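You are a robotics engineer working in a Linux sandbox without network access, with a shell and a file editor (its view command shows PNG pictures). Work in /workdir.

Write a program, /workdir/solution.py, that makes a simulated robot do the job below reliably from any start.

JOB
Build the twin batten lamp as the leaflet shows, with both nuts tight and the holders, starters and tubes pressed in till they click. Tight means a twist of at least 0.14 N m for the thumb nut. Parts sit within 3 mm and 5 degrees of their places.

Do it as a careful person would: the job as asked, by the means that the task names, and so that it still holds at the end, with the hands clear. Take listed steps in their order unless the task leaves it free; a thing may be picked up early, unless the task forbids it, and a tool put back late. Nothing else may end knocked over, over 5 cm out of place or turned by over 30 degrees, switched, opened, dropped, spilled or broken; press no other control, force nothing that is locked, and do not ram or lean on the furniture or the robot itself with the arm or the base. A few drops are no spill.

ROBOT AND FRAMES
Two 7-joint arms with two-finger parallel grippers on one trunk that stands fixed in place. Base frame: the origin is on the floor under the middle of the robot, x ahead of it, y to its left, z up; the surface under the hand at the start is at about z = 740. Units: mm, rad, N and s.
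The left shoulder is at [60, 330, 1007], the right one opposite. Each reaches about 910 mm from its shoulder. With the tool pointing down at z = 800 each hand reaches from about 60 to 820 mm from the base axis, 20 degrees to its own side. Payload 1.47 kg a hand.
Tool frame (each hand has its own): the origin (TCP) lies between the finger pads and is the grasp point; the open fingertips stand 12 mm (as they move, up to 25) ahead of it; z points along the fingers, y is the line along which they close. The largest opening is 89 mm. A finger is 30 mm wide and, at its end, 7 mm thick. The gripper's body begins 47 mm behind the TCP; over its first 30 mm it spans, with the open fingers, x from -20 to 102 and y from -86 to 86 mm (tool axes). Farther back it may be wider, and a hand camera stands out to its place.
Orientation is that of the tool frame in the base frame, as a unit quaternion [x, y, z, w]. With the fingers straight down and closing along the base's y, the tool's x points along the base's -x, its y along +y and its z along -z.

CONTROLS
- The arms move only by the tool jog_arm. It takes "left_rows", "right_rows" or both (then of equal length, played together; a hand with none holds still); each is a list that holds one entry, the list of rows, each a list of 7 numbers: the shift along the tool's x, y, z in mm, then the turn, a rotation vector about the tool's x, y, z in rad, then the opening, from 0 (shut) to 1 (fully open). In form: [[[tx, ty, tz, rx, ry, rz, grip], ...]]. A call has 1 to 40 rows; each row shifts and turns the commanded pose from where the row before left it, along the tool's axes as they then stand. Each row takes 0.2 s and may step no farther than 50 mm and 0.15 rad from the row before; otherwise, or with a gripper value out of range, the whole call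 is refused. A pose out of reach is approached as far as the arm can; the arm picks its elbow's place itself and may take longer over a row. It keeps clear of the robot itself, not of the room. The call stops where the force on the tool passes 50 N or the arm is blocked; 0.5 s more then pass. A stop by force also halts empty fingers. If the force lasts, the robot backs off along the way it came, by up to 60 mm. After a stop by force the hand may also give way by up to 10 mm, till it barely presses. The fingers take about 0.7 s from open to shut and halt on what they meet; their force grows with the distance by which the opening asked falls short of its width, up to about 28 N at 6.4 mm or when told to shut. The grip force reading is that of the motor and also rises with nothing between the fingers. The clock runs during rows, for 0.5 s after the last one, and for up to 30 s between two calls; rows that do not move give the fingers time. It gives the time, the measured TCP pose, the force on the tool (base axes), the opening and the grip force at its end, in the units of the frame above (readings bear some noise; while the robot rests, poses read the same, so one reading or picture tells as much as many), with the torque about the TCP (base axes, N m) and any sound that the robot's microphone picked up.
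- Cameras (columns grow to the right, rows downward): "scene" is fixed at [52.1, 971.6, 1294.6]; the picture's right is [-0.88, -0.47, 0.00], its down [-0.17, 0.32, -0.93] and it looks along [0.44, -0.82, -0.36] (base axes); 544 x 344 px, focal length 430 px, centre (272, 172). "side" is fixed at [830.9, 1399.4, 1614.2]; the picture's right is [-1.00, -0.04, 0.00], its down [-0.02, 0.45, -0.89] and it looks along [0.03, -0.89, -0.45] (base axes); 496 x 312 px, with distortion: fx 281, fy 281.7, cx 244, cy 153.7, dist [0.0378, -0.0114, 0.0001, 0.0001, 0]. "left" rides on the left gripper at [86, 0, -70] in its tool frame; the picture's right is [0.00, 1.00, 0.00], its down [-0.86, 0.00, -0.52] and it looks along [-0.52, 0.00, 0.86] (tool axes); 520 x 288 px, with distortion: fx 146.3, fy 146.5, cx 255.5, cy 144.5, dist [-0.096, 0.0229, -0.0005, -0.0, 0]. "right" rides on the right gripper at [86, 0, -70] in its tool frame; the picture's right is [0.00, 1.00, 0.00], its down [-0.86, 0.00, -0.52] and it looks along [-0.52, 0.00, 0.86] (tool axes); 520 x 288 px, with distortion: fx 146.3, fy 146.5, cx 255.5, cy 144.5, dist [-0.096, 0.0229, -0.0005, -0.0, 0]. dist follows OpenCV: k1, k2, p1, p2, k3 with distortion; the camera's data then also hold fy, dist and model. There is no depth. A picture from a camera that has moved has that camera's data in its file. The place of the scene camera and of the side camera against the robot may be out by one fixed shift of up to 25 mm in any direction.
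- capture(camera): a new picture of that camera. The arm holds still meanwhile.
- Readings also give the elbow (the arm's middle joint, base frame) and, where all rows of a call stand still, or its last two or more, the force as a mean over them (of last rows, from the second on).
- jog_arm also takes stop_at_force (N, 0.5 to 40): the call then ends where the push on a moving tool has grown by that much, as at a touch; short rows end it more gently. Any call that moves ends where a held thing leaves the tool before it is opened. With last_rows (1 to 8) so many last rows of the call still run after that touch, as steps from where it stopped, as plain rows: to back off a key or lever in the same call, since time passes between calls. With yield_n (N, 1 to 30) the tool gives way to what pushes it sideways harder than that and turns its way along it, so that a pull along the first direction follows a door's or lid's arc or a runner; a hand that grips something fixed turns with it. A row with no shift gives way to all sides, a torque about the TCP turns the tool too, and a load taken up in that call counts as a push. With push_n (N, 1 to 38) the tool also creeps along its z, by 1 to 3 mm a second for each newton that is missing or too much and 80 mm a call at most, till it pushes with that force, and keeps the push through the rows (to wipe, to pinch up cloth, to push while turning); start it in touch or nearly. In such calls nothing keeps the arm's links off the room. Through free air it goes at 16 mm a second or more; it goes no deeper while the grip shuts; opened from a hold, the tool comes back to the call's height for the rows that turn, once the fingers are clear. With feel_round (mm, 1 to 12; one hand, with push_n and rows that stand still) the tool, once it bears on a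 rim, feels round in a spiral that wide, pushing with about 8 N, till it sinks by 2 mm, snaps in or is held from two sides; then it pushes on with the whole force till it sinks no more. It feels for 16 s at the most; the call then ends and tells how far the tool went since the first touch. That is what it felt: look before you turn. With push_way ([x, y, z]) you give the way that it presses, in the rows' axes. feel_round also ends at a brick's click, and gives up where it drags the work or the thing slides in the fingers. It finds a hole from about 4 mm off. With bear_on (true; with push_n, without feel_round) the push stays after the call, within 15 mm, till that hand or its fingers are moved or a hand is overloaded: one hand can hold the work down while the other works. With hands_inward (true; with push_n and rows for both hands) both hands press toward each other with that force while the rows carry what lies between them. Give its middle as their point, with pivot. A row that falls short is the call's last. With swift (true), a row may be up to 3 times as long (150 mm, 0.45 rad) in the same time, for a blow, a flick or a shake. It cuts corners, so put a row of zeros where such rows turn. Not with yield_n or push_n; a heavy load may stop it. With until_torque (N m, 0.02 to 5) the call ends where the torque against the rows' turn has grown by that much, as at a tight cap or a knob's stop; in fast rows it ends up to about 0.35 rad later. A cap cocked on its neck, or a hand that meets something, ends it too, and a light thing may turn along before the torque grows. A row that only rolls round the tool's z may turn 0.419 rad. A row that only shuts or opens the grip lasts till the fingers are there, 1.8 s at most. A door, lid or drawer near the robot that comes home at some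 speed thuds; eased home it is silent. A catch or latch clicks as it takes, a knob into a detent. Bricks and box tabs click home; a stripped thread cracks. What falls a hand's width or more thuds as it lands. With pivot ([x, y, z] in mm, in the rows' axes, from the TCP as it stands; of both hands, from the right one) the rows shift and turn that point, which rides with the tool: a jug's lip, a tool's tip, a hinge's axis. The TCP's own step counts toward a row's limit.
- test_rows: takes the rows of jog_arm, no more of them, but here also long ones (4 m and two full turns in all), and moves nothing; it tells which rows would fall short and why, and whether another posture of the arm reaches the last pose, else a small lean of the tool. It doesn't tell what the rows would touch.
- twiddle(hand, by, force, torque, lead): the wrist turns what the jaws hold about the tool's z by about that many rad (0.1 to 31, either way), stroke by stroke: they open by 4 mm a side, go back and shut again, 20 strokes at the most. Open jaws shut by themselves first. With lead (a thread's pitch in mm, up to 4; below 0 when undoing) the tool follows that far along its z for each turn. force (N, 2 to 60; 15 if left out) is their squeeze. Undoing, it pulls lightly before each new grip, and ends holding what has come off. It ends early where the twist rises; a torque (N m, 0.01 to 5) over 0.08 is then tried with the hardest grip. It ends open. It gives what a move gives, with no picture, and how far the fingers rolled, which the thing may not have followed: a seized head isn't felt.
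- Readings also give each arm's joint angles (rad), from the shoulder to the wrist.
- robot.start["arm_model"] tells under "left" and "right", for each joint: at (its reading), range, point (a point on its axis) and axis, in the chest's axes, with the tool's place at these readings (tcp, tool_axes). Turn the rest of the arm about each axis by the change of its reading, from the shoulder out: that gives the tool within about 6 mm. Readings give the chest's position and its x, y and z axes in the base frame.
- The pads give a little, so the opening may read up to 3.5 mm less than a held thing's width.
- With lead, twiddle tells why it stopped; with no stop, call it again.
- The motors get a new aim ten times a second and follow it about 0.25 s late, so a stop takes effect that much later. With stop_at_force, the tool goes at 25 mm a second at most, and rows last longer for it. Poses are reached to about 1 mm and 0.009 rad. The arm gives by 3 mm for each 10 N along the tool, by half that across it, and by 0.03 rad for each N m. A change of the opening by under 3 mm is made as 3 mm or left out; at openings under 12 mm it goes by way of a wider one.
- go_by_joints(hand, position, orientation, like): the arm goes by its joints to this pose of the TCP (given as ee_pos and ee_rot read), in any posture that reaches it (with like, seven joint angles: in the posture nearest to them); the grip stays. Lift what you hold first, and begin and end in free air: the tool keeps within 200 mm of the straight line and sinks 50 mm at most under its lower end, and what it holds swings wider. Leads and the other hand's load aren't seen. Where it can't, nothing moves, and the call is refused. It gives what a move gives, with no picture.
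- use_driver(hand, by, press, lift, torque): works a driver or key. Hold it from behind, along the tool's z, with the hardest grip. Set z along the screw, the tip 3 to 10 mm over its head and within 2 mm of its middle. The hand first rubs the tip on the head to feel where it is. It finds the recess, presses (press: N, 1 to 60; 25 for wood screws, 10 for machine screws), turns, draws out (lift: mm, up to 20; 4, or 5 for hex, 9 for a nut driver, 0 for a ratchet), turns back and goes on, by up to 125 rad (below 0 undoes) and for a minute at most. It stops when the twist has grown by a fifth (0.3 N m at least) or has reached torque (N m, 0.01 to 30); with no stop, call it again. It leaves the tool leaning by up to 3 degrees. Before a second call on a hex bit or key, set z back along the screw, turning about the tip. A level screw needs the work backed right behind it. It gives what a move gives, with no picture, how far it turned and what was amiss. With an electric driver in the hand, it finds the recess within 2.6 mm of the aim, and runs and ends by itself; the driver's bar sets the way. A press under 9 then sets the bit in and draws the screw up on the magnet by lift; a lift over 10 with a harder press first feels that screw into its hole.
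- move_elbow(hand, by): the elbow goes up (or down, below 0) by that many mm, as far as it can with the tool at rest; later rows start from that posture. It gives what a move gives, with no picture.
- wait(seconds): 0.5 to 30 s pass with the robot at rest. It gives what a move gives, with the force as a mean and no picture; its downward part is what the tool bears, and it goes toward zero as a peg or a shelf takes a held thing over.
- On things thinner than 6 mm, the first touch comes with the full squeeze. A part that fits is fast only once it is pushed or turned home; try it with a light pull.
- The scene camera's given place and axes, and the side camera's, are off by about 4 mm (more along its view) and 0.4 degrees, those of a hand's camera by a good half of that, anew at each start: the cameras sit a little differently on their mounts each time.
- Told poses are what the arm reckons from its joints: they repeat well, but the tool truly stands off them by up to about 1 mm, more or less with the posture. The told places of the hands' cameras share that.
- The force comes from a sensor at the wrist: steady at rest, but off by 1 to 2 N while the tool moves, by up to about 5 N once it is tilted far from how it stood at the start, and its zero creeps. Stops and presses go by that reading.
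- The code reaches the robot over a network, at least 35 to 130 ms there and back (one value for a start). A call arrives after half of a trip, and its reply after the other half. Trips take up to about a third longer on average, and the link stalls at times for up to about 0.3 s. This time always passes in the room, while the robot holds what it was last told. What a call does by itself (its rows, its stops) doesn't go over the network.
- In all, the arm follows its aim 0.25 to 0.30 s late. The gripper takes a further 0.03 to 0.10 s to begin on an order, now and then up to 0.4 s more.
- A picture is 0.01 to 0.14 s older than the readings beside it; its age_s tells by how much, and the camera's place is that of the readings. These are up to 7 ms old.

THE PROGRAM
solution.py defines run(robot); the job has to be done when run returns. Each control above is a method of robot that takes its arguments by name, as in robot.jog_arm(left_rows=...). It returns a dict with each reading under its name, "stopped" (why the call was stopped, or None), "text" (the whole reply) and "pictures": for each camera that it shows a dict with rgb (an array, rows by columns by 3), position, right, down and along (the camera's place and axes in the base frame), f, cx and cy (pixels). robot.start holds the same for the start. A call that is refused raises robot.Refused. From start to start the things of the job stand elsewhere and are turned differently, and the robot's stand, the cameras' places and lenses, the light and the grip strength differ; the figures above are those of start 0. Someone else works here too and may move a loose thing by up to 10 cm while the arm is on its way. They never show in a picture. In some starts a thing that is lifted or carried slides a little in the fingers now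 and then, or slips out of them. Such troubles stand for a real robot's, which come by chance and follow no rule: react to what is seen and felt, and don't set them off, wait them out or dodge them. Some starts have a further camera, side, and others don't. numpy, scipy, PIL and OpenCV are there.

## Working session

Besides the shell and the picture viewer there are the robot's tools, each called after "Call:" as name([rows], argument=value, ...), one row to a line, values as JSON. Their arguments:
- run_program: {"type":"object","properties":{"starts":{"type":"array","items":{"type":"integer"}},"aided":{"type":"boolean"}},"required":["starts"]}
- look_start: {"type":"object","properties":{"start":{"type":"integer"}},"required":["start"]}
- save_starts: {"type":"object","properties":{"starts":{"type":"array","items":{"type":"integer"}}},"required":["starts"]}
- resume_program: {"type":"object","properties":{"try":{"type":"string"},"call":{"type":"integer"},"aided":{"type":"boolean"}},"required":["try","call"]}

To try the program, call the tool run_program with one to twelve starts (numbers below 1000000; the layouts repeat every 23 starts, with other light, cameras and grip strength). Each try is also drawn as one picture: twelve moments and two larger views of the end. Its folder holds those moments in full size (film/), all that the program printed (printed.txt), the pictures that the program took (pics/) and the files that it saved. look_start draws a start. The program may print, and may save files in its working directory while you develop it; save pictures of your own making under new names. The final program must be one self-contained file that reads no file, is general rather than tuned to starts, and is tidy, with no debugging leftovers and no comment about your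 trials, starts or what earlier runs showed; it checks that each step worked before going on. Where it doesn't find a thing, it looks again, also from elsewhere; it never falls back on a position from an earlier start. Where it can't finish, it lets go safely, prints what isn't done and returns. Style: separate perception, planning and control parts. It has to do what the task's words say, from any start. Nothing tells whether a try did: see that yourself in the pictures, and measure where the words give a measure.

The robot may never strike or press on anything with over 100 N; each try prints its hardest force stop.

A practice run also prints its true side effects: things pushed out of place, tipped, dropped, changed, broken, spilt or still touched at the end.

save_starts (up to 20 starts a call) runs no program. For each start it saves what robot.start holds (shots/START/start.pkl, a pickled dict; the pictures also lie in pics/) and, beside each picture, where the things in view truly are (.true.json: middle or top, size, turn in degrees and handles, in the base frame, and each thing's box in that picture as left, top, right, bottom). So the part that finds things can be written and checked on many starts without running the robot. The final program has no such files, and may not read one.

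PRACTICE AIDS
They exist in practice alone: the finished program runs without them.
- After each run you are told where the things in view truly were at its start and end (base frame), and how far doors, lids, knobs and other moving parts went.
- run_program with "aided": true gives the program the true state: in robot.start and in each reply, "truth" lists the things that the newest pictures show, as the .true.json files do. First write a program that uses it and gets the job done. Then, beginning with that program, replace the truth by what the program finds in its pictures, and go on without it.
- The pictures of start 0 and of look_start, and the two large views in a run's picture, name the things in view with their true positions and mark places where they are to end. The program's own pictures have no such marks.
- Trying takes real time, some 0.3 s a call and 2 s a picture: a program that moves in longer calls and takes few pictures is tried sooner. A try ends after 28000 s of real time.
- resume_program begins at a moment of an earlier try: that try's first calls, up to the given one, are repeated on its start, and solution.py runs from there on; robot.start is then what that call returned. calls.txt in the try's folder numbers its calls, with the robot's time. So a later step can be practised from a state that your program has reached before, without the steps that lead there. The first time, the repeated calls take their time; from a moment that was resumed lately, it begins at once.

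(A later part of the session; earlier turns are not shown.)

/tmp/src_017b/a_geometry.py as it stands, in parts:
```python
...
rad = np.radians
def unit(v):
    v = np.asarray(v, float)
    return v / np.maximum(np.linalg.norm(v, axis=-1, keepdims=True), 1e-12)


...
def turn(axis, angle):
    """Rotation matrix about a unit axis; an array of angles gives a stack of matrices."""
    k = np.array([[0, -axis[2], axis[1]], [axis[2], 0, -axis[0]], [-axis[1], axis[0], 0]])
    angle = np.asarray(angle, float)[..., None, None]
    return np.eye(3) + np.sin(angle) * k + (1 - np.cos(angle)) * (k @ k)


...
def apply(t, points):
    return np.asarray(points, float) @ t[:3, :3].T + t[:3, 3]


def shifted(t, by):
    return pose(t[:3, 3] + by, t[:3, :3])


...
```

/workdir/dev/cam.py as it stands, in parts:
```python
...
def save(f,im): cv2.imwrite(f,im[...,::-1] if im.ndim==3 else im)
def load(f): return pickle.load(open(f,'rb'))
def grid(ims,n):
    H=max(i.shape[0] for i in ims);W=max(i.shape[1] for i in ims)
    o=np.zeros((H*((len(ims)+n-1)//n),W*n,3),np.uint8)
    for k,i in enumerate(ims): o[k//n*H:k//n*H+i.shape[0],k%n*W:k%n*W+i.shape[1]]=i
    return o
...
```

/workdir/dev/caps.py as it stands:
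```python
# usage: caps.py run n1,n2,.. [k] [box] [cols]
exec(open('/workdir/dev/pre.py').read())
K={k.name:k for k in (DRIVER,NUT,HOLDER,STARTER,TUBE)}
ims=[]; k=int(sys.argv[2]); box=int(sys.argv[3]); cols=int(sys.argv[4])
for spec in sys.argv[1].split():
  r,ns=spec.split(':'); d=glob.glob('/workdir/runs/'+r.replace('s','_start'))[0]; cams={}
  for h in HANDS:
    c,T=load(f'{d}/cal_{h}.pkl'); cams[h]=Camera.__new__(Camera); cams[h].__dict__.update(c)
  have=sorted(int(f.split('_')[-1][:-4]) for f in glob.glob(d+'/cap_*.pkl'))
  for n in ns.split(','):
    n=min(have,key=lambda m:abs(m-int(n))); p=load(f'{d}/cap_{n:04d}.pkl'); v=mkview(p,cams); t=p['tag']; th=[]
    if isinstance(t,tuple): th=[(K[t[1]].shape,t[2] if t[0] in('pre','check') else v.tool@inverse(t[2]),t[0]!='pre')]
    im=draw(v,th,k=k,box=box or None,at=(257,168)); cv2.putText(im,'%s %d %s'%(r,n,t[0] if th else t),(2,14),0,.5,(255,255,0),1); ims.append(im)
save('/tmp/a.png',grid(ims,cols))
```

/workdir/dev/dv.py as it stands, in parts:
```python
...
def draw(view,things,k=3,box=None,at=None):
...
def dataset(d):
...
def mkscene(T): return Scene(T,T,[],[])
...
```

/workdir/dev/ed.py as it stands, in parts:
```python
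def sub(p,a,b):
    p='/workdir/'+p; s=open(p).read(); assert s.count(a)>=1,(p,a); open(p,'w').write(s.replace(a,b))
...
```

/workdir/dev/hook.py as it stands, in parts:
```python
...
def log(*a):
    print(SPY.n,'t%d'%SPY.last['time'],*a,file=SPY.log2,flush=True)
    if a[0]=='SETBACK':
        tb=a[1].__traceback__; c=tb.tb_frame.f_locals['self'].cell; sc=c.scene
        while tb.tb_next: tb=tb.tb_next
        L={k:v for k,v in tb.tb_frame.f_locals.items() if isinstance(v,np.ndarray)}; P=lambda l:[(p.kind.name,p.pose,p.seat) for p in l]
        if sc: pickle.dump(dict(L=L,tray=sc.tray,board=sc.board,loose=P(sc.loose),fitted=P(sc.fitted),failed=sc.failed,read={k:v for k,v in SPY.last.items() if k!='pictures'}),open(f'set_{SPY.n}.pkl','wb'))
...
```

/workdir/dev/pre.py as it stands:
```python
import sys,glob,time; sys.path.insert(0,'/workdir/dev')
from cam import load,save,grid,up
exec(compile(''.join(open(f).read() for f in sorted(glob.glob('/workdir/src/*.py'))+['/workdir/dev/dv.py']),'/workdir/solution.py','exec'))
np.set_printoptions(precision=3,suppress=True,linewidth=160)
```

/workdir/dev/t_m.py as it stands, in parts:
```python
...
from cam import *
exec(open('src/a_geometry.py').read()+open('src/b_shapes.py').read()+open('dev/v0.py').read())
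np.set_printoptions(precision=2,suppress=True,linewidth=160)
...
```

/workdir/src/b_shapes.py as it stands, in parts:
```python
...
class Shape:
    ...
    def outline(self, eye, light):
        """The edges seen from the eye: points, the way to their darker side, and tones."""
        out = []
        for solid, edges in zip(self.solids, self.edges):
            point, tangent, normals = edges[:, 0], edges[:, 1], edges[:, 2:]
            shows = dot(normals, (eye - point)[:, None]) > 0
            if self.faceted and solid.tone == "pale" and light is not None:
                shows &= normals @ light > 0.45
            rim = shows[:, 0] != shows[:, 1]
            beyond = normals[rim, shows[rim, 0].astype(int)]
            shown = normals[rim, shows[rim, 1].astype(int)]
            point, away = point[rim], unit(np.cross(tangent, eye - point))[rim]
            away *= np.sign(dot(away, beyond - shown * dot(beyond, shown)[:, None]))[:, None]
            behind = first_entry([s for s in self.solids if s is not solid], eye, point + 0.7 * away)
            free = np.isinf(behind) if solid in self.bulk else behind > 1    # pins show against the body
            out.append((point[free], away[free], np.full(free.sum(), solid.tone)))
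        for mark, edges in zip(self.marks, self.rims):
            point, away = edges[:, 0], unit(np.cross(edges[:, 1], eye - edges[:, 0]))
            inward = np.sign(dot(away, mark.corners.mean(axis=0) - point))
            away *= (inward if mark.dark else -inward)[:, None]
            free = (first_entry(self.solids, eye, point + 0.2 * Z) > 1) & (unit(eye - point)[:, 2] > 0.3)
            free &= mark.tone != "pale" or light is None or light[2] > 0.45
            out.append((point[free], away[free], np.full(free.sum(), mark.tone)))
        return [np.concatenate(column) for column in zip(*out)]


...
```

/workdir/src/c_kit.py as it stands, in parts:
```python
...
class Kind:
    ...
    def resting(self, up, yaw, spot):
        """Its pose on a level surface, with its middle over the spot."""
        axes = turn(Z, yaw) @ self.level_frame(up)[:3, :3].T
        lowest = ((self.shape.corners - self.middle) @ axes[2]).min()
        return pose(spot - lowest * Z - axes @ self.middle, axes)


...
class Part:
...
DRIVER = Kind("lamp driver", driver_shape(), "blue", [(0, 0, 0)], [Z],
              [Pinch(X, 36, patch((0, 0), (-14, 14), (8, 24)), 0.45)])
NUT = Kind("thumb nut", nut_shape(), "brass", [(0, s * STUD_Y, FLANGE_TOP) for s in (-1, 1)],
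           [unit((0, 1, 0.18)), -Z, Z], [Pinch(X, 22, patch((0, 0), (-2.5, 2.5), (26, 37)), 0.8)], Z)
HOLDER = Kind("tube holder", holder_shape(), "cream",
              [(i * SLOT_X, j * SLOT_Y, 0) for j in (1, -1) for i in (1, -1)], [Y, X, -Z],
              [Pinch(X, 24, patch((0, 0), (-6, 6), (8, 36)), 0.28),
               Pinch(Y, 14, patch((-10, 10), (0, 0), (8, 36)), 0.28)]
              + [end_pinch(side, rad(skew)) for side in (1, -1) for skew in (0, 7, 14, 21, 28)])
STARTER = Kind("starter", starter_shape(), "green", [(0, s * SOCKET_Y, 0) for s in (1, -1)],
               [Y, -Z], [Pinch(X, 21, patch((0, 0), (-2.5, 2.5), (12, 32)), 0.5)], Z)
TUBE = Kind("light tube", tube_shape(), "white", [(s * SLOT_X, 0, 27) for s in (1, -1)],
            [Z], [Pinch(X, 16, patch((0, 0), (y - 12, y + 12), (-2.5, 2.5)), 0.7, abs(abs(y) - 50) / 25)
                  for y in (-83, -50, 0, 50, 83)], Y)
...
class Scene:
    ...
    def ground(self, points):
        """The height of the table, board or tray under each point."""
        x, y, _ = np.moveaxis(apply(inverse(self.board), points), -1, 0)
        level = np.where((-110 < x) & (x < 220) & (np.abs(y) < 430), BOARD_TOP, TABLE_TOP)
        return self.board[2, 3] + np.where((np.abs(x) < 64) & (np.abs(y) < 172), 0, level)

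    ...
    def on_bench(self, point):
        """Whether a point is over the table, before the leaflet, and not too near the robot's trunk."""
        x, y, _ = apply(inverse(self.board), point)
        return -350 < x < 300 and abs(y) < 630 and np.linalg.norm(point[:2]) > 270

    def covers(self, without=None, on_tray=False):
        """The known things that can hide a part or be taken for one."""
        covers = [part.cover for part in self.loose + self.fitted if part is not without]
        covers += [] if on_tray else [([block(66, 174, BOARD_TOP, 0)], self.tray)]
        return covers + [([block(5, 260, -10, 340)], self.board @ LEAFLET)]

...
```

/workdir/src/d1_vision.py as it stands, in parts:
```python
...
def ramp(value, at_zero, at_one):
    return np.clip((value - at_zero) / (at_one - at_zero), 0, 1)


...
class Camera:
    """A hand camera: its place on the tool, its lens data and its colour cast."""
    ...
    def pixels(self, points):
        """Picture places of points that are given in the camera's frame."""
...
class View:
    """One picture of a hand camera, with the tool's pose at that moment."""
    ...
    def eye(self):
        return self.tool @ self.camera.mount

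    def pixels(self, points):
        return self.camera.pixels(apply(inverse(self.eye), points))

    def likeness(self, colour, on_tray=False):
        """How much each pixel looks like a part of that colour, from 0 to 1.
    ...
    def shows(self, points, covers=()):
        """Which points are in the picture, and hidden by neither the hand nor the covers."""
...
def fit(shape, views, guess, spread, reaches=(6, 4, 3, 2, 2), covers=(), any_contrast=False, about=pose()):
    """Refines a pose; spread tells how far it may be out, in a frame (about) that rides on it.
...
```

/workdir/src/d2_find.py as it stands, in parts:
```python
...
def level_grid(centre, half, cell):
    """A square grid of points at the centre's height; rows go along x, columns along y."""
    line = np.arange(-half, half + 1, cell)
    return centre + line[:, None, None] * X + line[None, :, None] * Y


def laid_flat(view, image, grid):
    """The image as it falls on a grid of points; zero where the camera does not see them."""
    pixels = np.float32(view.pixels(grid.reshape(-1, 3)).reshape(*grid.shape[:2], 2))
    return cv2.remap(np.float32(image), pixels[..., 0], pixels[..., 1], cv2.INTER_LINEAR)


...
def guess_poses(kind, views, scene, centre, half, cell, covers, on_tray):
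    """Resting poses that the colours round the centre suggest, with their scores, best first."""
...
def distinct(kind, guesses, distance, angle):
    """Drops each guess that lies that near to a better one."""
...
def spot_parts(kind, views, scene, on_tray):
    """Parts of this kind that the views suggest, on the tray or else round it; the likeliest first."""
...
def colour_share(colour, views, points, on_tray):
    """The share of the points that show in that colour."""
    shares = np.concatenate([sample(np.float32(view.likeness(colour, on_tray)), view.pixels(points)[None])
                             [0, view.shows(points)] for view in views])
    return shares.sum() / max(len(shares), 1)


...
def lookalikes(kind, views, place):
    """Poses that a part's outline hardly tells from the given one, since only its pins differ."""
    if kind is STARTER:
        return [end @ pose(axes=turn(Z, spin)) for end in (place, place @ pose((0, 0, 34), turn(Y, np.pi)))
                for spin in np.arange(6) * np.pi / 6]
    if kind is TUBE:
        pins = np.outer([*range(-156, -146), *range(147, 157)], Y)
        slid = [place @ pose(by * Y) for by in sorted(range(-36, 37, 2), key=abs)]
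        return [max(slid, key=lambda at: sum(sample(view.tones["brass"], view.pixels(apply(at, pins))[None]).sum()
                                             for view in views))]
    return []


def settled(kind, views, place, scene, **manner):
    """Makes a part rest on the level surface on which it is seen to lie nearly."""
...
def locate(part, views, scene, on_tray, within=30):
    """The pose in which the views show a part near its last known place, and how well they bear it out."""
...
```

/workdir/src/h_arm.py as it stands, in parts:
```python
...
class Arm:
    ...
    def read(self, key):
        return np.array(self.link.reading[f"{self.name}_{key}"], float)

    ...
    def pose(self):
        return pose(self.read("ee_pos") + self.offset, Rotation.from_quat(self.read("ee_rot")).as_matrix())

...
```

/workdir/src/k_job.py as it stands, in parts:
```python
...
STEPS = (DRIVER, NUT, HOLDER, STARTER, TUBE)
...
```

View /tmp/a.png

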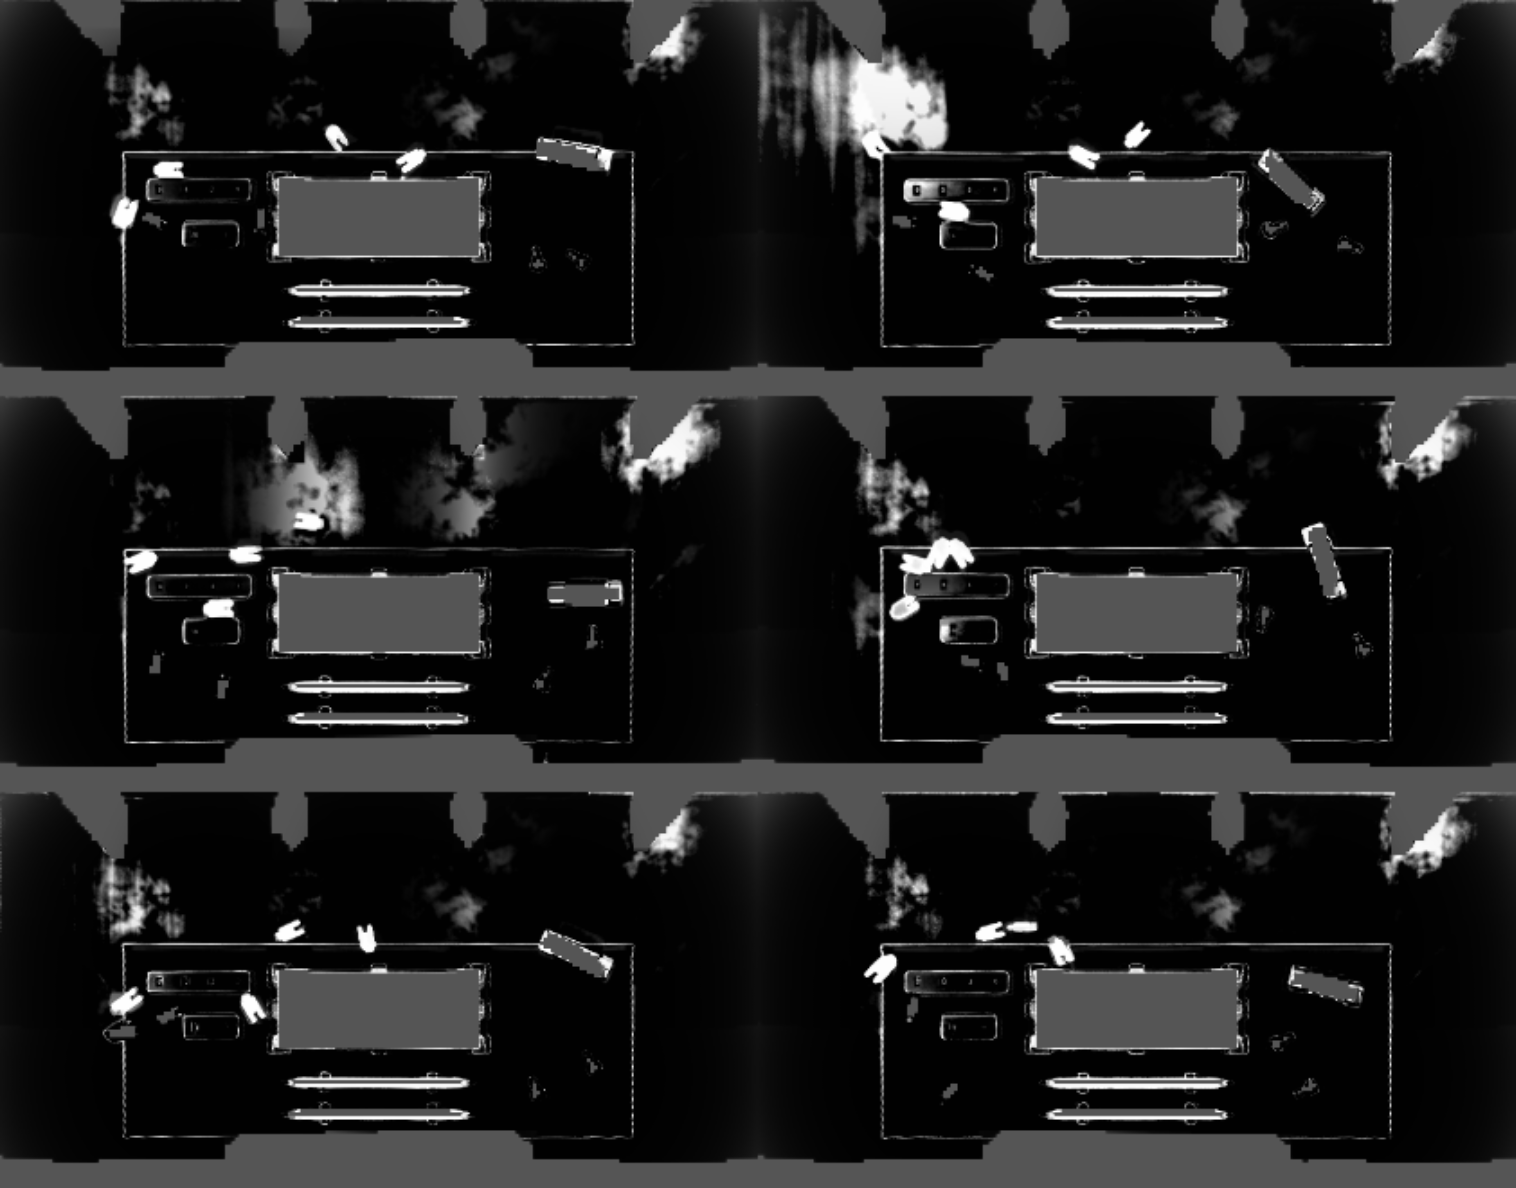

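```bash
cd /workdir; cat > /tmp/t.py <<'E'
exec(open('/workdir/dev/pre.py').read())
def cmap(kind, views, grid, covers, on_tray, veto, power):
    total, weights = np.zeros((2, *grid.shape[:2]), np.float32)
    for w,l in CACHE:
        weight=w**power*(1+veto*(1-l)); total+=weight*(2*l-1); weights+=weight
    return (total - 0.001) / (weights + 0.003)
for d in sys.argv[1:]:
    V,tray=dataset(d); S=[v for v in V if v.tag=='survey'][:6]; sc=mkscene(tray["left"]); out=d[-11:]
    for k in (TUBE,DRIVER,NUT,STARTER):
        for p in spot_parts(k,S,sc,False)[:len(k.seats)]:
            if k in (TUBE,DRIVER): p.pose=fit(k.shape,S,shifted(p.pose,8*Z*(k is TUBE)),(6,6,6,.1,.1,.1))[0]
            sc.loose.append(p)
    k=HOLDER; tr=np.unique(np.array([t['centre'] for v in S for t in v.truth if t['name']==k.name]),axis=0)
    g=level_grid(sc.board[:3,3],630,3); g[...,2]=ndimage.uniform_filter(sc.ground(g),10); g=g+12*Z; CACHE=[]; coarse=g[::2,::2]
    for view in S:
        sight = (coarse - view.eye[:3, 3]).reshape(-1, 3); weight = ramp(-unit(sight)[:, 2], 0.45, 1.0)
        weight[weight > 0] *= view.shows(view.eye[:3, 3] + 2 * sight[weight > 0], sc.covers())
        CACHE.append((cv2.resize(np.float32(weight.reshape(coarse.shape[:2])), g.shape[1::-1]), laid_flat(view, view.likeness(k.colour), g)))
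    real=colour_map
    for veto,power in ((0,4),(2,4),(5,4),(0,2),(2,2),(5,2)):
        colour_map=lambda *a: cmap(*a,veto,power)
        G=distinct(k,guess_poses(k,S,sc,sc.board[:3,3],630,3,sc.covers(),False),22,np.pi)
        G=[(s,apply(T,k.middle)) for s,T in G if sc.on_bench(apply(T,k.middle))]
        best=[max([s for s,m in G if np.linalg.norm((m-t)[:2])<18],default=0) for t in tr]
        false=[s for s,m in G if np.linalg.norm((tr-m)[:,:2],axis=1).min()>28]
        out+='  %2d/%2d(%d)'%(100*min(best),100*max(false),sum(s>min(best) for s in false))
    colour_map=real
    print(out,len(tr),flush=True)
E
export OMP_NUM_THREADS=1; (timeout 560 python3 /tmp/t.py runs/016_* > /tmp/o1 2>&1 & timeout 560 python3 /tmp/t.py runs/017_* > /tmp/o2 2>&1; wait); cat /tmp/o1 /tmp/o2 | cut -c1-170
```

```text
/016_start1  58/36(0)  58/37(0)  58/37(0)  56/40(0)  57/39(0)  58/39(0) 4
016_start10  61/35(0)  58/35(0)  54/36(0)  51/40(0)  46/39(0)  40/38(0) 4
016_start11  43/54(1)  44/56(1)  45/55(1)  38/49(2)  41/44(1)  42/40(0) 4
016_start12  52/33(0)  55/34(0)  56/34(0)  51/36(0)  50/37(0)  47/37(0) 4
016_start14  67/41(0)  69/42(0)  69/42(0)  59/42(0)  64/42(0)  64/41(0) 4
/016_start2  50/32(0)  51/32(0)  53/32(0)  49/35(0)  51/36(0)  53/35(0) 4
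/016_start3  47/38(0)  48/35(0)  50/35(0)  46/38(0)  48/38(0)  50/37(0) 4
/016_start4  56/32(0)  57/33(0)  57/33(0)  54/33(0)  55/31(0)  56/32(0) 4
/016_start5  61/34(0)  64/33(0)  65/34(0)  57/38(0)  60/37(0)  60/35(0) 4
/016_start6  60/36(0)  60/36(0)  59/36(0)  53/39(0)  57/38(0)  55/37(0) 4
/016_start8  52/35(0)  57/34(0)  60/34(0)  51/36(0)  57/36(0)  56/37(0) 4
/016_start9  52/34(0)  52/34(0)  52/35(0)  50/40(0)  51/40(0)  52/38(0) 4
017_start13  42/52(1)  42/51(1)  42/51(1)  40/50(1)  39/47(1)  37/43(1) 4
017_start15  61/32(0)  63/33(0)  63/33(0)  57/37(0)  59/36(0)  55/36(0) 4
017_start16  55/42(0)  57/37(0)  58/36(0)  55/39(0)  57/38(0)  57/37(0) 4
017_start17  56/34(0)  58/35(0)  59/35(0)  53/36(0)  56/34(0)  57/33(0) 4
017_start18  58/38(0)  61/39(0)  60/39(0)  54/42(0)  57/41(0)  55/40(0) 4
017_start19  53/35(0)  58/36(0)  58/36(0)  53/38(0)  54/37(0)  52/37(0) 4
017_start20  67/37(0)  68/35(0)  68/36(0)  66/41(0)  66/42(0)  66/41(0) 4
017_start21  50/43(0)  52/37(0)  53/33(0)  46/38(0)  50/38(0)  52/37(0) 4
017_start22  57/33(0)  61/34(0)  62/34(0)  51/38(0)  56/39(0)  58/38(0) 4
/017_start7  52/36(0)  57/35(0)  57/34(0)  51/39(0)  55/37(0)  55/36(0) 4
```

```bash
cd /workdir; grep -n "starter near\|SETBACK\|== starter" runs/017_start7/log.txt | cut -c1-140; echo; grep -n -B7 -A6 "no thumb" runs/017_start22/log.txt | cut -c1-140 | head -30; echo; awk '$1>=325 && $1<=362' runs/017_start18/log.txt | cut -c1-150; grep -n "starter near" runs/017_*/log.txt | awk '{print $NF}' | sort | tr '\n' ' '
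```

```text
6:61 t91 starter near [ 679. -312.  765.] seen with score 0.52
7:65 t97 starter near [ 727. -204.  765.] seen with score 0.45
85:333 t788 SETBACK the left arm was stopped: stopped (left hand): the held thing left the tool; the commanded pose is now the measured one
88:364 t830 starter near [ 688. -312.  765.] seen with score 0.62
89:368 t837 starter near [ 727. -201.  765.] seen with score 0.45
112:456 t990 starter near [ 678. -310.  765.] seen with score 0.52
113:456 t990 SETBACK the starter is not where it was
116:484 t1030 starter near [ 718. -201.  765.] seen with score 0.61
117:488 t1065 starter near [ 678. -310.  765.] seen with score 0.49
118:488 t1065 SETBACK the starter is not where it was
121:516 t1105 starter near [ 679. -309.  765.] seen with score 0.58
122:520 t1139 starter near [ 719. -200.  765.] seen with score 0.66
123:520 t1139 == starter right None 21 39 [ 718.18 -200.32  765.24]
126:539 t1205 starter near [405.  60. 751.] seen with score 0.68
127:539 t1205 == starter left (0, 112.0, 0) 21 39 [406.19  60.14 751.33]
136:576 t1291 starter near [ 679. -310.  765.] seen with score 0.62
137:576 t1291 == starter right None 21 39 [ 678.22 -309.78  765.17]
140:594 t1354 starter near [405.  60. 751.] seen with score 0.68
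141:594 t1354 == starter right (0, -112.0, 0) 21 32 [404.51  58.88 751.3 ]
146:614 t1393 SETBACK the starter sits badly in the fingers
149:642 t1430 starter near [403.  54. 751.] seen with score 0.64
150:647 t1441 starter near [404.  61. 751.] seen with score 0.56
151:647 t1441 == starter left (0, -112.0, 0) 21 39 [404.5   58.72 750.69]

30-137 t204 pressed False [-0.39  1.34  4.58]
31-144 t212 check 0.83 ([595.0, 64.0, 795.0], 113.0, 0)
32-147 t217 tray 0.96 [ 0.73  0.35  0.59 -0.  ]
33-149 t280 twiddle 18.85 None [-1.18 -0.81 -3.58] [-0.11  0.72  0.73  1.64 -0.57  1.   -2.85]
34-150 t351 twiddle 18.85 None [-1.88  0.09 -6.98] [-0.11  0.72  0.72  1.64 -0.56  0.99 -2.87]
35-151 t371 twiddle 0.332 the twist at the wrist rose to the torque asked for [-1.38  0.59 -6.98] [ 0.27  0.59  0.23  1.67 -0.18  0.9  -0.43
36-158 t378 check 0.78 ([594.0, 64.0, 790.0], 100.0, 0)
37:158 t378 SETBACK no thumb nut is to be seen
38-177 t406 light tube near [772.  13. 762.] seen with score 0.86
39-181 t411 thumb nut near [598. 436. 759.] seen with score 0.66
40-186 t422 starter near [ 685. -332.  765.] seen with score 0.59
41-190 t429 starter near [ 616. -203.  765.] seen with score 0.62
42-195 t439 thumb nut near [596. 435. 763.] seen with score 0.76
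43-195 t439 == thumb nut left (0, -54.0, 3.0) 22 40 [595.96 435.08 766.73]

333 t481 tube holder near [ 453. -160.  747.] seen with score 0.92
333 t481 == tube holder left (-46.0, 153.0, 0) 24 42 [ 452.17 -159.42  746.52]
336 t487 pre 0.76 [-0.31 -1.43  0.01]
337 t490 blocked [  0.43  -0.65 -13.9 ]
338 t491 setback the fingers do not get round the tube holder
343 t495 tube holder near [ 452. -159.  747.] seen with score 0.94
343 t495 == tube holder left (-46.0, 153.0, 0) 24 42 [ 451.02 -160.3   746.58]
346 t501 pre 0.75 [ 0.55 -1.27  0.  ]
347 t503 blocked [ -0.71   0.32 -23.98]
348 t504 setback the fingers do not get round the tube holder
353 t509 tube holder near [ 451. -160.  747.] seen with score 0.93
353 t509 == tube holder left (-46.0, 153.0, 0) 24 42 [ 450.97 -160.18  746.56]
357 t515 pre 0.7 [ 0.38 -1.82  0.11]
358 t517 blocked [ -0.64   0.02 -29.52]
359 t518 setback the fingers do not get round the tube holder
359 t518 END real 616
0.00 0.45 0.45 0.49 0.50 0.51 0.51 0.52 0.52 0.53 0.56 0.58 0.58 0.58 0.59 0.59 0.59 0.59 0.59 0.60 0.60 0.60 0.60 0.60 0.61 0.61 0.61 0.61 0.62 0.62 0.62 0.62 0.62 0.62 0.62 0.62 0.63 0.63 0.63 0.64 0.64 0.64 0.64 0.65 0.65 0.65 0.65 0.65 0.65 0.65 0.65 0.65 0.65 0.66 0.66 0.66 0.66 0.67 0.67 0.67 0.67 0.67 0.68 0.68 0.68 0.68 0.69 0.69 0.70 0.71 0.71 0.71 0.72 0.72 0.74 0.75 0.79 
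```

```bash
cd /workdir; awk '$1>=333 && $1<=359' runs/017_start18/spy.txt | cut -c1-270; for k in "lamp driver" "thumb nut" "tube holder" "light tube"; do echo $k; cat runs/01[67]_*/log.txt | grep "$k near" | awk '{printf "%.1f\n", int($NF*10)/10}' | sort | uniq -c | tr -s ' \n' ' '; echo; done; grep "thumb nut near" runs/017_start22/log.txt | head -8; grep -h blocked runs/01[5-7]_*/log.txt | cut -c1-80 | head -20
```

```text
333 capture left
334 jog_ l 484.2 rt578 [396.8, -111.3, 817.5] F [0.3, -0.5, 0.2] w 42.3  
335 go_b l 487.6 rt581 [443.9, -124.5, 812.6] F [0.4, -0.8, 0.4] w 42.3 {'dq': 0.01, 'q': [0.702, 0.454, 0.159, 2.053, 0.463, 0.304, 2.196]} 
336 capture left
337 jog_ l 490.0 rt584 [445.7, -137.1, 784.2] F [-1.1, -0.6, 1.2] w 42.3 {'stop_at_force': 6} ["stopped in row 9 (left hand): the force on the tool changed by as much as was asked; the commanded pose now lies on the row's line, as far a"]
338 jog_ l 491.0 rt586 [445.1, -128.5, 802.5] F [0.5, -0.6, 0.3] w 42.3  
339 go_b l 493.7 rt589 [382.4, -133.6, 818.3] F [-0.4, -0.6, 0.4] w 42.3 {'dq': 0.03, 'q': [0.925, 0.44, 0.091, 1.941, -0.339, 0.681, 1.255]} 
340 jog_ l 494.9 rt589 [382.6, -133.5, 817.3] F [0.3, -0.5, -0.2] w 88.8  
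341 capture left
342 jog_ l 495.9 rt591 [382.1, -184.3, 817.4] F [0.4, -0.6, 0.0] w 88.8  
343 capture left
344 jog_ l 498.6 rt594 [382.2, -183.9, 817.6] F [0.4, -0.3, -0.1] w 42.1  
345 go_b l 501.3 rt596 [442.1, -125.6, 810.4] F [0.7, -0.5, 0.4] w 42.1 {'dq': 0.02, 'q': [0.599, 0.468, 0.265, 2.061, 0.326, 0.279, 2.311]} 
346 capture left
347 jog_ l 503.4 rt599 [445.5, -135.5, 792.1] F [0.5, -1.2, 1.7] w 42.1 {'stop_at_force': 6} ["stopped in row 7 (left hand): the force on the tool changed by as much as was asked; the commanded pose now lies on the row's line, as far a"]
348 jog_ l 504.4 rt600 [442.7, -126.3, 808.6] F [0.4, -0.4, 0.4] w 42.1  
349 go_b l 507.2 rt603 [380.2, -135.0, 816.7] F [0.1, -0.7, 0.2] w 42.1 {'dq': 0.01, 'q': [0.841, 0.449, 0.185, 1.939, -0.398, 0.689, 1.299]} 
350 jog_ l 508.4 rt604 [380.4, -135.1, 817.2] F [0.1, -0.6, 0.0] w 88.3  
351 capture left
352 jog_ l 509.5 rt606 [379.9, -184.9, 817.8] F [-0.2, -0.5, 0.3] w 88.3  
353 capture left
354 jog_ l 512.4 rt610 [379.9, -185.0, 817.8] F [0.2, -0.5, 0.1] w 42.3  
355 go_b l 513.9 rt611 [379.6, -152.1, 807.6] F [1.3, -0.3, 0.3] w 42.3 {'dq': 0.03, 'q': [0.377, 0.51, 0.576, 2.086, -0.201, 0.333, 1.895]} 
356 go_b l 515.3 rt612 [438.3, -109.1, 803.6] F [0.6, -0.7, 0.3] w 42.3 {'dq': 0.08, 'q': [-0.089, 0.702, 0.866, 2.295, -0.077, -0.187, 2.37]} 
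357 capture left
358 jog_ l 517.2 rt615 [441.8, -121.0, 792.1] F [0.8, -0.8, 3.4] w 42.3 {'stop_at_force': 6} ["stopped in row 6 (left hand): the force on the tool changed by as much as was asked; the commanded pose now lies on the row's line, as far a"]
359 jog_ l 518.1 rt616 [438.1, -106.9, 805.2] F [1.1, -0.7, 0.6] w 42.3  
lamp driver
 32 0.0 7 0.1 3 0.2 26 0.7 20 0.8 
thumb nut
 26 0.0 1 0.5 12 0.6 59 0.7 27 0.8 
tube holder
 21 0.0 4 0.1 1 0.3 5 0.4 9 0.5 1 0.6 8 0.7 83 0.8 141 0.9 
light tube
 34 0.0 4 0.1 3 0.2 1 0.6 10 0.7 74 0.8 12 0.9 
52 t78 thumb nut near [673. 247. 763.] seen with score 0.87
56 t82 thumb nut near [598. 436. 759.] seen with score 0.52
60 t86 thumb nut near [688. 265. 763.] seen with score 0.00
118 t171 thumb nut near [674. 248. 764.] seen with score 0.70
181 t411 thumb nut near [598. 436. 759.] seen with score 0.66
195 t439 thumb nut near [596. 435. 763.] seen with score 0.76
685 t1404 blocked [-0.88 -0.53 -9.68]
337 t490 blocked [  0.43  -0.65 -13.9 ]
347 t503 blocked [ -0.71   0.32 -23.98]
358 t517 blocked [ -0.64   0.02 -29.52]
```

```bash
cd /workdir; OMP_NUM_THREADS=1 python3 dev/caps.py "017s18:336,357" 2 0 1
```

```text
(no output)
```

View /tmp/a.png

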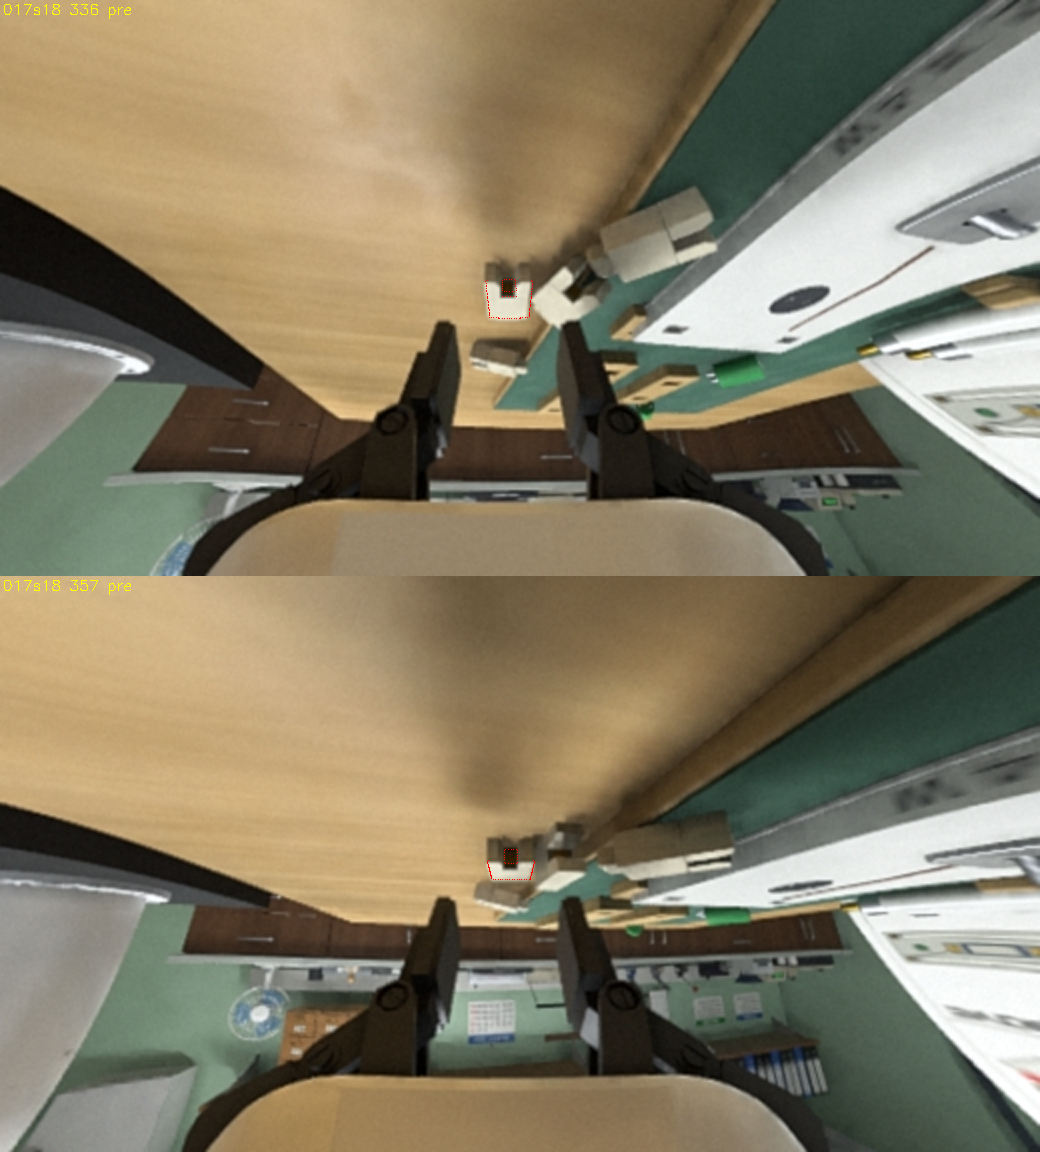

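```bash
cd /workdir; cat > dev/t_mid.py <<'E'
exec(open('/workdir/dev/pre.py').read()); import re
K={k.name:k for k in STEPS}; ims=[]; lo,hi=map(float,sys.argv[2:4])
for d in sorted(sum((glob.glob('/workdir/runs/%s_*'%r) for r in sys.argv[4:]),[])):
    V=None
    for l in open(d+'/log.txt'):
        m=re.match(r'(\d+) t\d+ (.*) near \[(.*)\] seen with score (\S+)',l)
        if not m or sys.argv[1] not in m[2] or not lo<=float(m[4])<=hi: continue
        if V is None: V,tray=dataset(d)
        n=int(m[1]); k=K[m[2]]; c=np.array(m[3].split(),float); C=[v for v in V if n-3<v.n<=n]; sc=mkscene(tray[C[0].h])
        p=Part(k,k.resting(k.ups[0],0,c)); p.pose=shifted(p.pose,c-p.middle); T,s=locate(p,C,sc,'True' in l)
        tr=[t for v in C for t in v.truth or [] if t['name']==k.name]
        mid=apply(T,k.middle) if T is not None else c
        t=min(tr,key=lambda t:np.linalg.norm(mid-t['centre'])) if tr else dict(centre=np.zeros(3),tilt=0)
        print(d[-11:],n,m[4],'%.2f'%s,(mid-t['centre']).round(1),T is not None and round(np.degrees(np.arccos(T[2,2]))),t['tilt'])
        im=draw(C[0],[(k.shape,T)] if T is not None else [],k=4,box=130,at=C[0].pixels(mid[None])[0]); cv2.putText(im,'%s %d %.2f'%(d[-11:],n,s),(2,14),0,.5,(255,255,0),1); ims.append(im)
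save('/tmp/a.png',grid(ims[:24],6))
E
OMP_NUM_THREADS=1 timeout 550 python3 dev/t_mid.py holder 0.3 0.69 016 017
```

```text
016_start10 94 0.57 0.49 [229.  -34.7   4.2] 90 90
/016_start2 77 0.52 0.52 [-0.4 -3.1 -7.4] 70 67
/016_start2 85 0.59 0.71 [241.4  -8.1  18.9] 90 67
/016_start2 758 0.58 0.49 [-22.9  56.3  -0.5] 180 90
/016_start2 1063 0.59 0.47 [-22.4  56.1  -0.9] 180 90
/016_start2 1096 0.58 0.46 [-27.9  61.9   2.2] 174 90
/016_start2 1120 0.57 0.00 [ -8.  57. -14.] False 90
017_start16 307 0.44 0.44 [ 74.5 303.3  -3.9] 92 180
017_start16 402 0.53 0.52 [-1.2 -0.7 -2.4] 89 90
017_start16 406 0.44 0.44 [ 49.  297.5  -8.3] 90 90
017_start16 505 0.52 0.52 [-0.9 -0.8 -2.4] 89 90
017_start16 509 0.42 0.42 [ 49.5 297.4  -7.9] 90 90
017_start16 526 0.65 0.76 [223.5 225.1   7.8] 90 90
017_start16 616 0.48 0.49 [-1.  -0.7 -2.2] 88 90
017_start18 297 0.46 0.46 [ 5.3 -0.7 -6.7] 88 83
/017_start7 81 0.35 0.35 [ 3.4  8.7 13.7] 161 90
```

View /tmp/a.png

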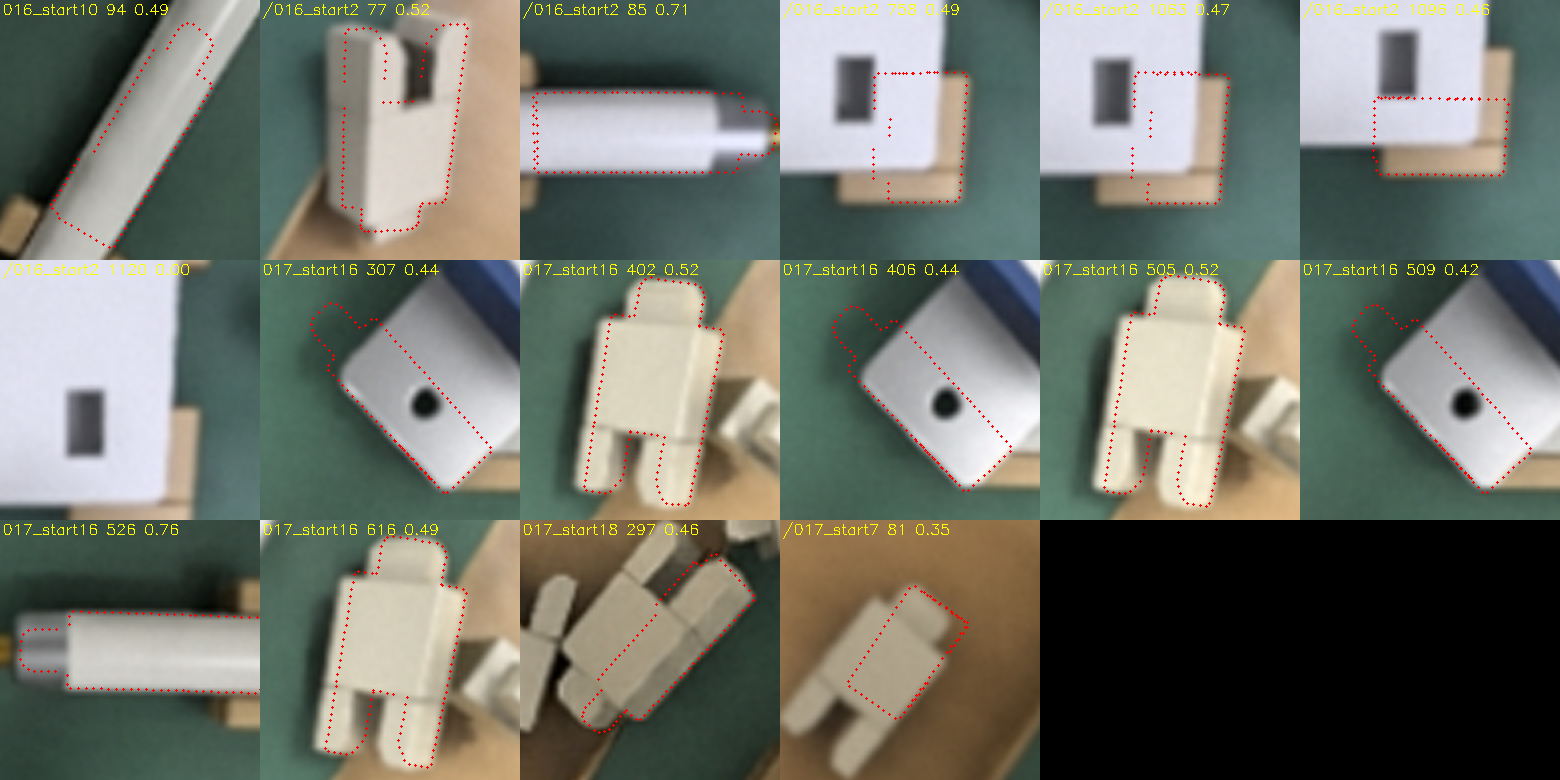

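```bash
cd /workdir; cat > dev/mk_close.py <<'E'
exec(open('/workdir/dev/pre.py').read()); import re
out=[]
for d in sorted(sum((glob.glob('/workdir/runs/%s_*'%r) for r in sys.argv[1:]),[])):
    V,tray=dataset(d); seen=set()
    for l in open(d+'/log.txt'):
        m=re.match(r'(\d+) t\d+ (.*) near \[(.*)\] seen with score (\S+)',l)
        if not m: continue
        n=int(m[1]); c=np.array(m[3].split(),float); C=[v for v in V if n-3<v.n<=n]
        if len(C)<2: continue
        key=(m[2],*np.round(c/8),*np.round(C[0].tool[:3,3]/20))
        if key in seen: continue
        seen.add(key); tr=[t for v in C for t in v.truth or [] if t['name']==m[2]]
        out.append(dict(id=d.split('/')[-1].replace('_start','s')+':%d'%n,kind=m[2],c=c,score=float(m[4]),tray=tray[C[0].h],truth=tr,on='True' in l,views=[(np.uint8(v.rgb),v.camera.__dict__,v.tool,v.opening) for v in C]))
pickle.dump(out,open('/tmp/close.pkl','wb')); print(len(out))
E
cat > dev/t_close.py <<'E'
exec(open('/workdir/dev/pre.py').read()); K={k.name:k for k in STEPS}
def cam(d): c=Camera.__new__(Camera); c.__dict__.update(d); return c
def samples(name,part=0,of=1):
    for s in [s for s in load('/tmp/close.pkl') if name in s['kind']][part::of]:
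        k=K[s['kind']]; C=[View(a,cam(b),c,d) for a,b,c,d in s['views']]; p=Part(k,k.resting(k.ups[0],0,s['c'])); p.pose=shifted(p.pose,s['c']-p.middle)
        t=min(s['truth'],key=lambda t:np.linalg.norm(s['c']-t['centre']),default=None)
        yield s,k,C,p,mkscene(s['tray']),(t if t and np.linalg.norm((s['c']-t['centre'])[:2])<28 else None)
if __name__=='__main__' and len(sys.argv)>3:
  for s,k,C,p,sc,t in samples(sys.argv[1],int(sys.argv[2]),int(sys.argv[3])):
    T,score=locate(p,C,sc,s['on'])
    if T is None: print(s['id'],'real' if t else 'false',s['score'],0,0,0,0,0,flush=True); continue
    tint=colour_share('cream',C,apply(T,k.shape.core),True); e=apply(T,k.middle)-t['centre'] if t else np.zeros(3)
    print(s['id'],'real' if t else 'false',s['score'],'%.2f %.2f %.1f %.1f'%(score,tint,np.linalg.norm(e[:2]),e[2]),round(np.degrees(np.arccos(T[2,2]))-t['tilt']) if t else 0,flush=True)
E
export OMP_NUM_THREADS=1; python3 dev/mk_close.py 016 017; python3 - <<'E'
exec(open('/workdir/dev/ed.py').read())
sub('src/b_shapes.py','shows &= normals @ light > 0.45','shows &= normals @ light > 0.25')
sub('src/d2_find.py','''    return []


def settled''','''    if kind is HOLDER:
        return [place @ pose(axes=turn(Z, roll)) for roll in rad([0, -30, 30, -60, 60])]
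    return []


def settled''')
E
(timeout 500 python3 dev/t_close.py holder 0 2 > /tmp/o1 2>&1 & timeout 500 python3 dev/t_close.py holder 1 2 > /tmp/o2 2>&1; wait); cat > dev/cl.sh <<'E'
cat /tmp/o1 /tmp/o2 | awk '$2=="real"{n++; a+=$3; b+=$4; e+=$6; z+=($7>0?$7:-$7)} END{print n,"old",a/n,"new",b/n,"xy",e/n,"z",z/n}'
cat /tmp/o1 /tmp/o2 | awk -v T=${1:-0.7} -v C=${2:-0.7} '($2=="real" && ($4<T || $5<C || $6>2.2 || $7>2.5 || $7<-2.5 || $8>5 || $8<-5)) || ($2=="false" && $4>0.3) || NF!=8' | sort | head -50
E
sh dev/cl.sh
```

```text
721
219 old 0.890228 new 0.892055 xy 0.689954 z 0.70137
016s10:74 real 0.94 0.94 0.43 0.5 -0.3 0
016s10:78 real 0.91 0.91 0.16 0.9 -1.2 1
016s10:94 false 0.57 0.47 0.01 0.0 0.0 0
016s11:220 real 0.95 0.93 0.03 0.9 -0.4 0
016s11:362 real 0.93 0.93 0.56 0.8 0.8 0
016s11:73 real 0.93 0.93 0.03 1.1 0.0 -1
016s11:77 real 0.93 0.93 0.01 0.7 0.7 0
016s11:81 real 0.91 0.91 0.00 0.8 0.5 0
016s11:85 real 0.87 0.87 -0.00 0.6 -0.4 1
016s12:501 real 0.93 0.93 0.60 0.3 -1.1 0
016s2:1063 false 0.59 0.59 0.29 0.0 0.0 0
016s2:223 real 0.89 0.89 0.47 0.9 -0.9 0
016s2:69 real 0.86 0.86 0.42 0.9 -2.3 0
016s2:73 real 0.9 0.90 0.48 0.2 0.0 0
016s2:758 false 0.58 0.58 0.30 0.0 0.0 0
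016s2:81 real 0.91 0.91 0.50 0.6 -0.5 0
016s2:85 false 0.59 0.71 -0.00 0.0 0.0 0
016s3:203 real 0.86 0.77 0.31 0.9 -1.8 0
016s3:69 real 0.96 0.96 0.48 0.4 0.0 0
016s3:83 real 0.9 0.90 0.67 0.4 -0.1 0
016s4:398 real 0.95 0.95 0.32 0.1 -0.5 0
016s5:207 real 0.94 0.94 0.23 1.2 -0.4 0
016s5:359 real 0.94 0.94 0.60 0.4 -0.1 0
016s6:215 real 0.93 0.93 0.53 0.9 0.1 0
016s6:251 real 0.8 0.80 0.64 0.7 -0.3 0
016s6:321 real 0.9 0.90 0.41 1.5 -0.0 0
016s6:72 real 0.88 0.88 0.38 0.2 -0.2 0
016s6:80 real 0.88 0.88 0.37 0.6 -0.3 0
016s9:205 real 0.83 0.83 0.48 0.9 -0.2 0
016s9:245 real 0.97 0.97 0.01 0.1 -0.2 1
017s16:225 false 0.18 0.45 0.00 0.0 0.0 0
017s16:307 false 0.44 0.44 0.00 0.0 0.0 0
017s16:311 false 0.14 0.69 -0.00 0.0 0.0 0
017s16:318 false 0.0 0.52 0.03 0.0 0.0 0
017s16:327 false 0.82 0.72 -0.00 0.0 0.0 0
017s16:410 false 0.0 0.72 -0.00 0.0 0.0 0
017s16:424 false 0.0 0.66 -0.00 0.0 0.0 0
017s16:526 false 0.65 0.76 -0.00 0.0 0.0 0
017s16:530 false 0.0 0.63 0.00 0.0 0.0 0
017s16:628 false 0.0 0.68 -0.00 0.0 0.0 0
017s16:632 false 0.0 0.65 0.00 0.0 0.0 0
017s16:70 real 0.95 0.95 0.55 0.5 -0.7 0
017s16:78 real 0.91 0.91 0.53 1.4 -1.1 0
017s17:363 real 0.94 0.76 0.54 0.5 -0.4 2
017s17:77 real 0.95 0.95 0.55 0.8 -1.7 0
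017s18:301 false 0.0 0.49 0.04 0.0 0.0 0
017s18:307 false 0.0 0.68 0.00 0.0 0.0 0
017s18:311 false 0.0 0.75 -0.00 0.0 0.0 0
017s18:343 real 0.94 0.94 0.54 1.6 -0.7 0
017s19:256 real 0.95 0.95 0.01 1.2 -0.7 0
```

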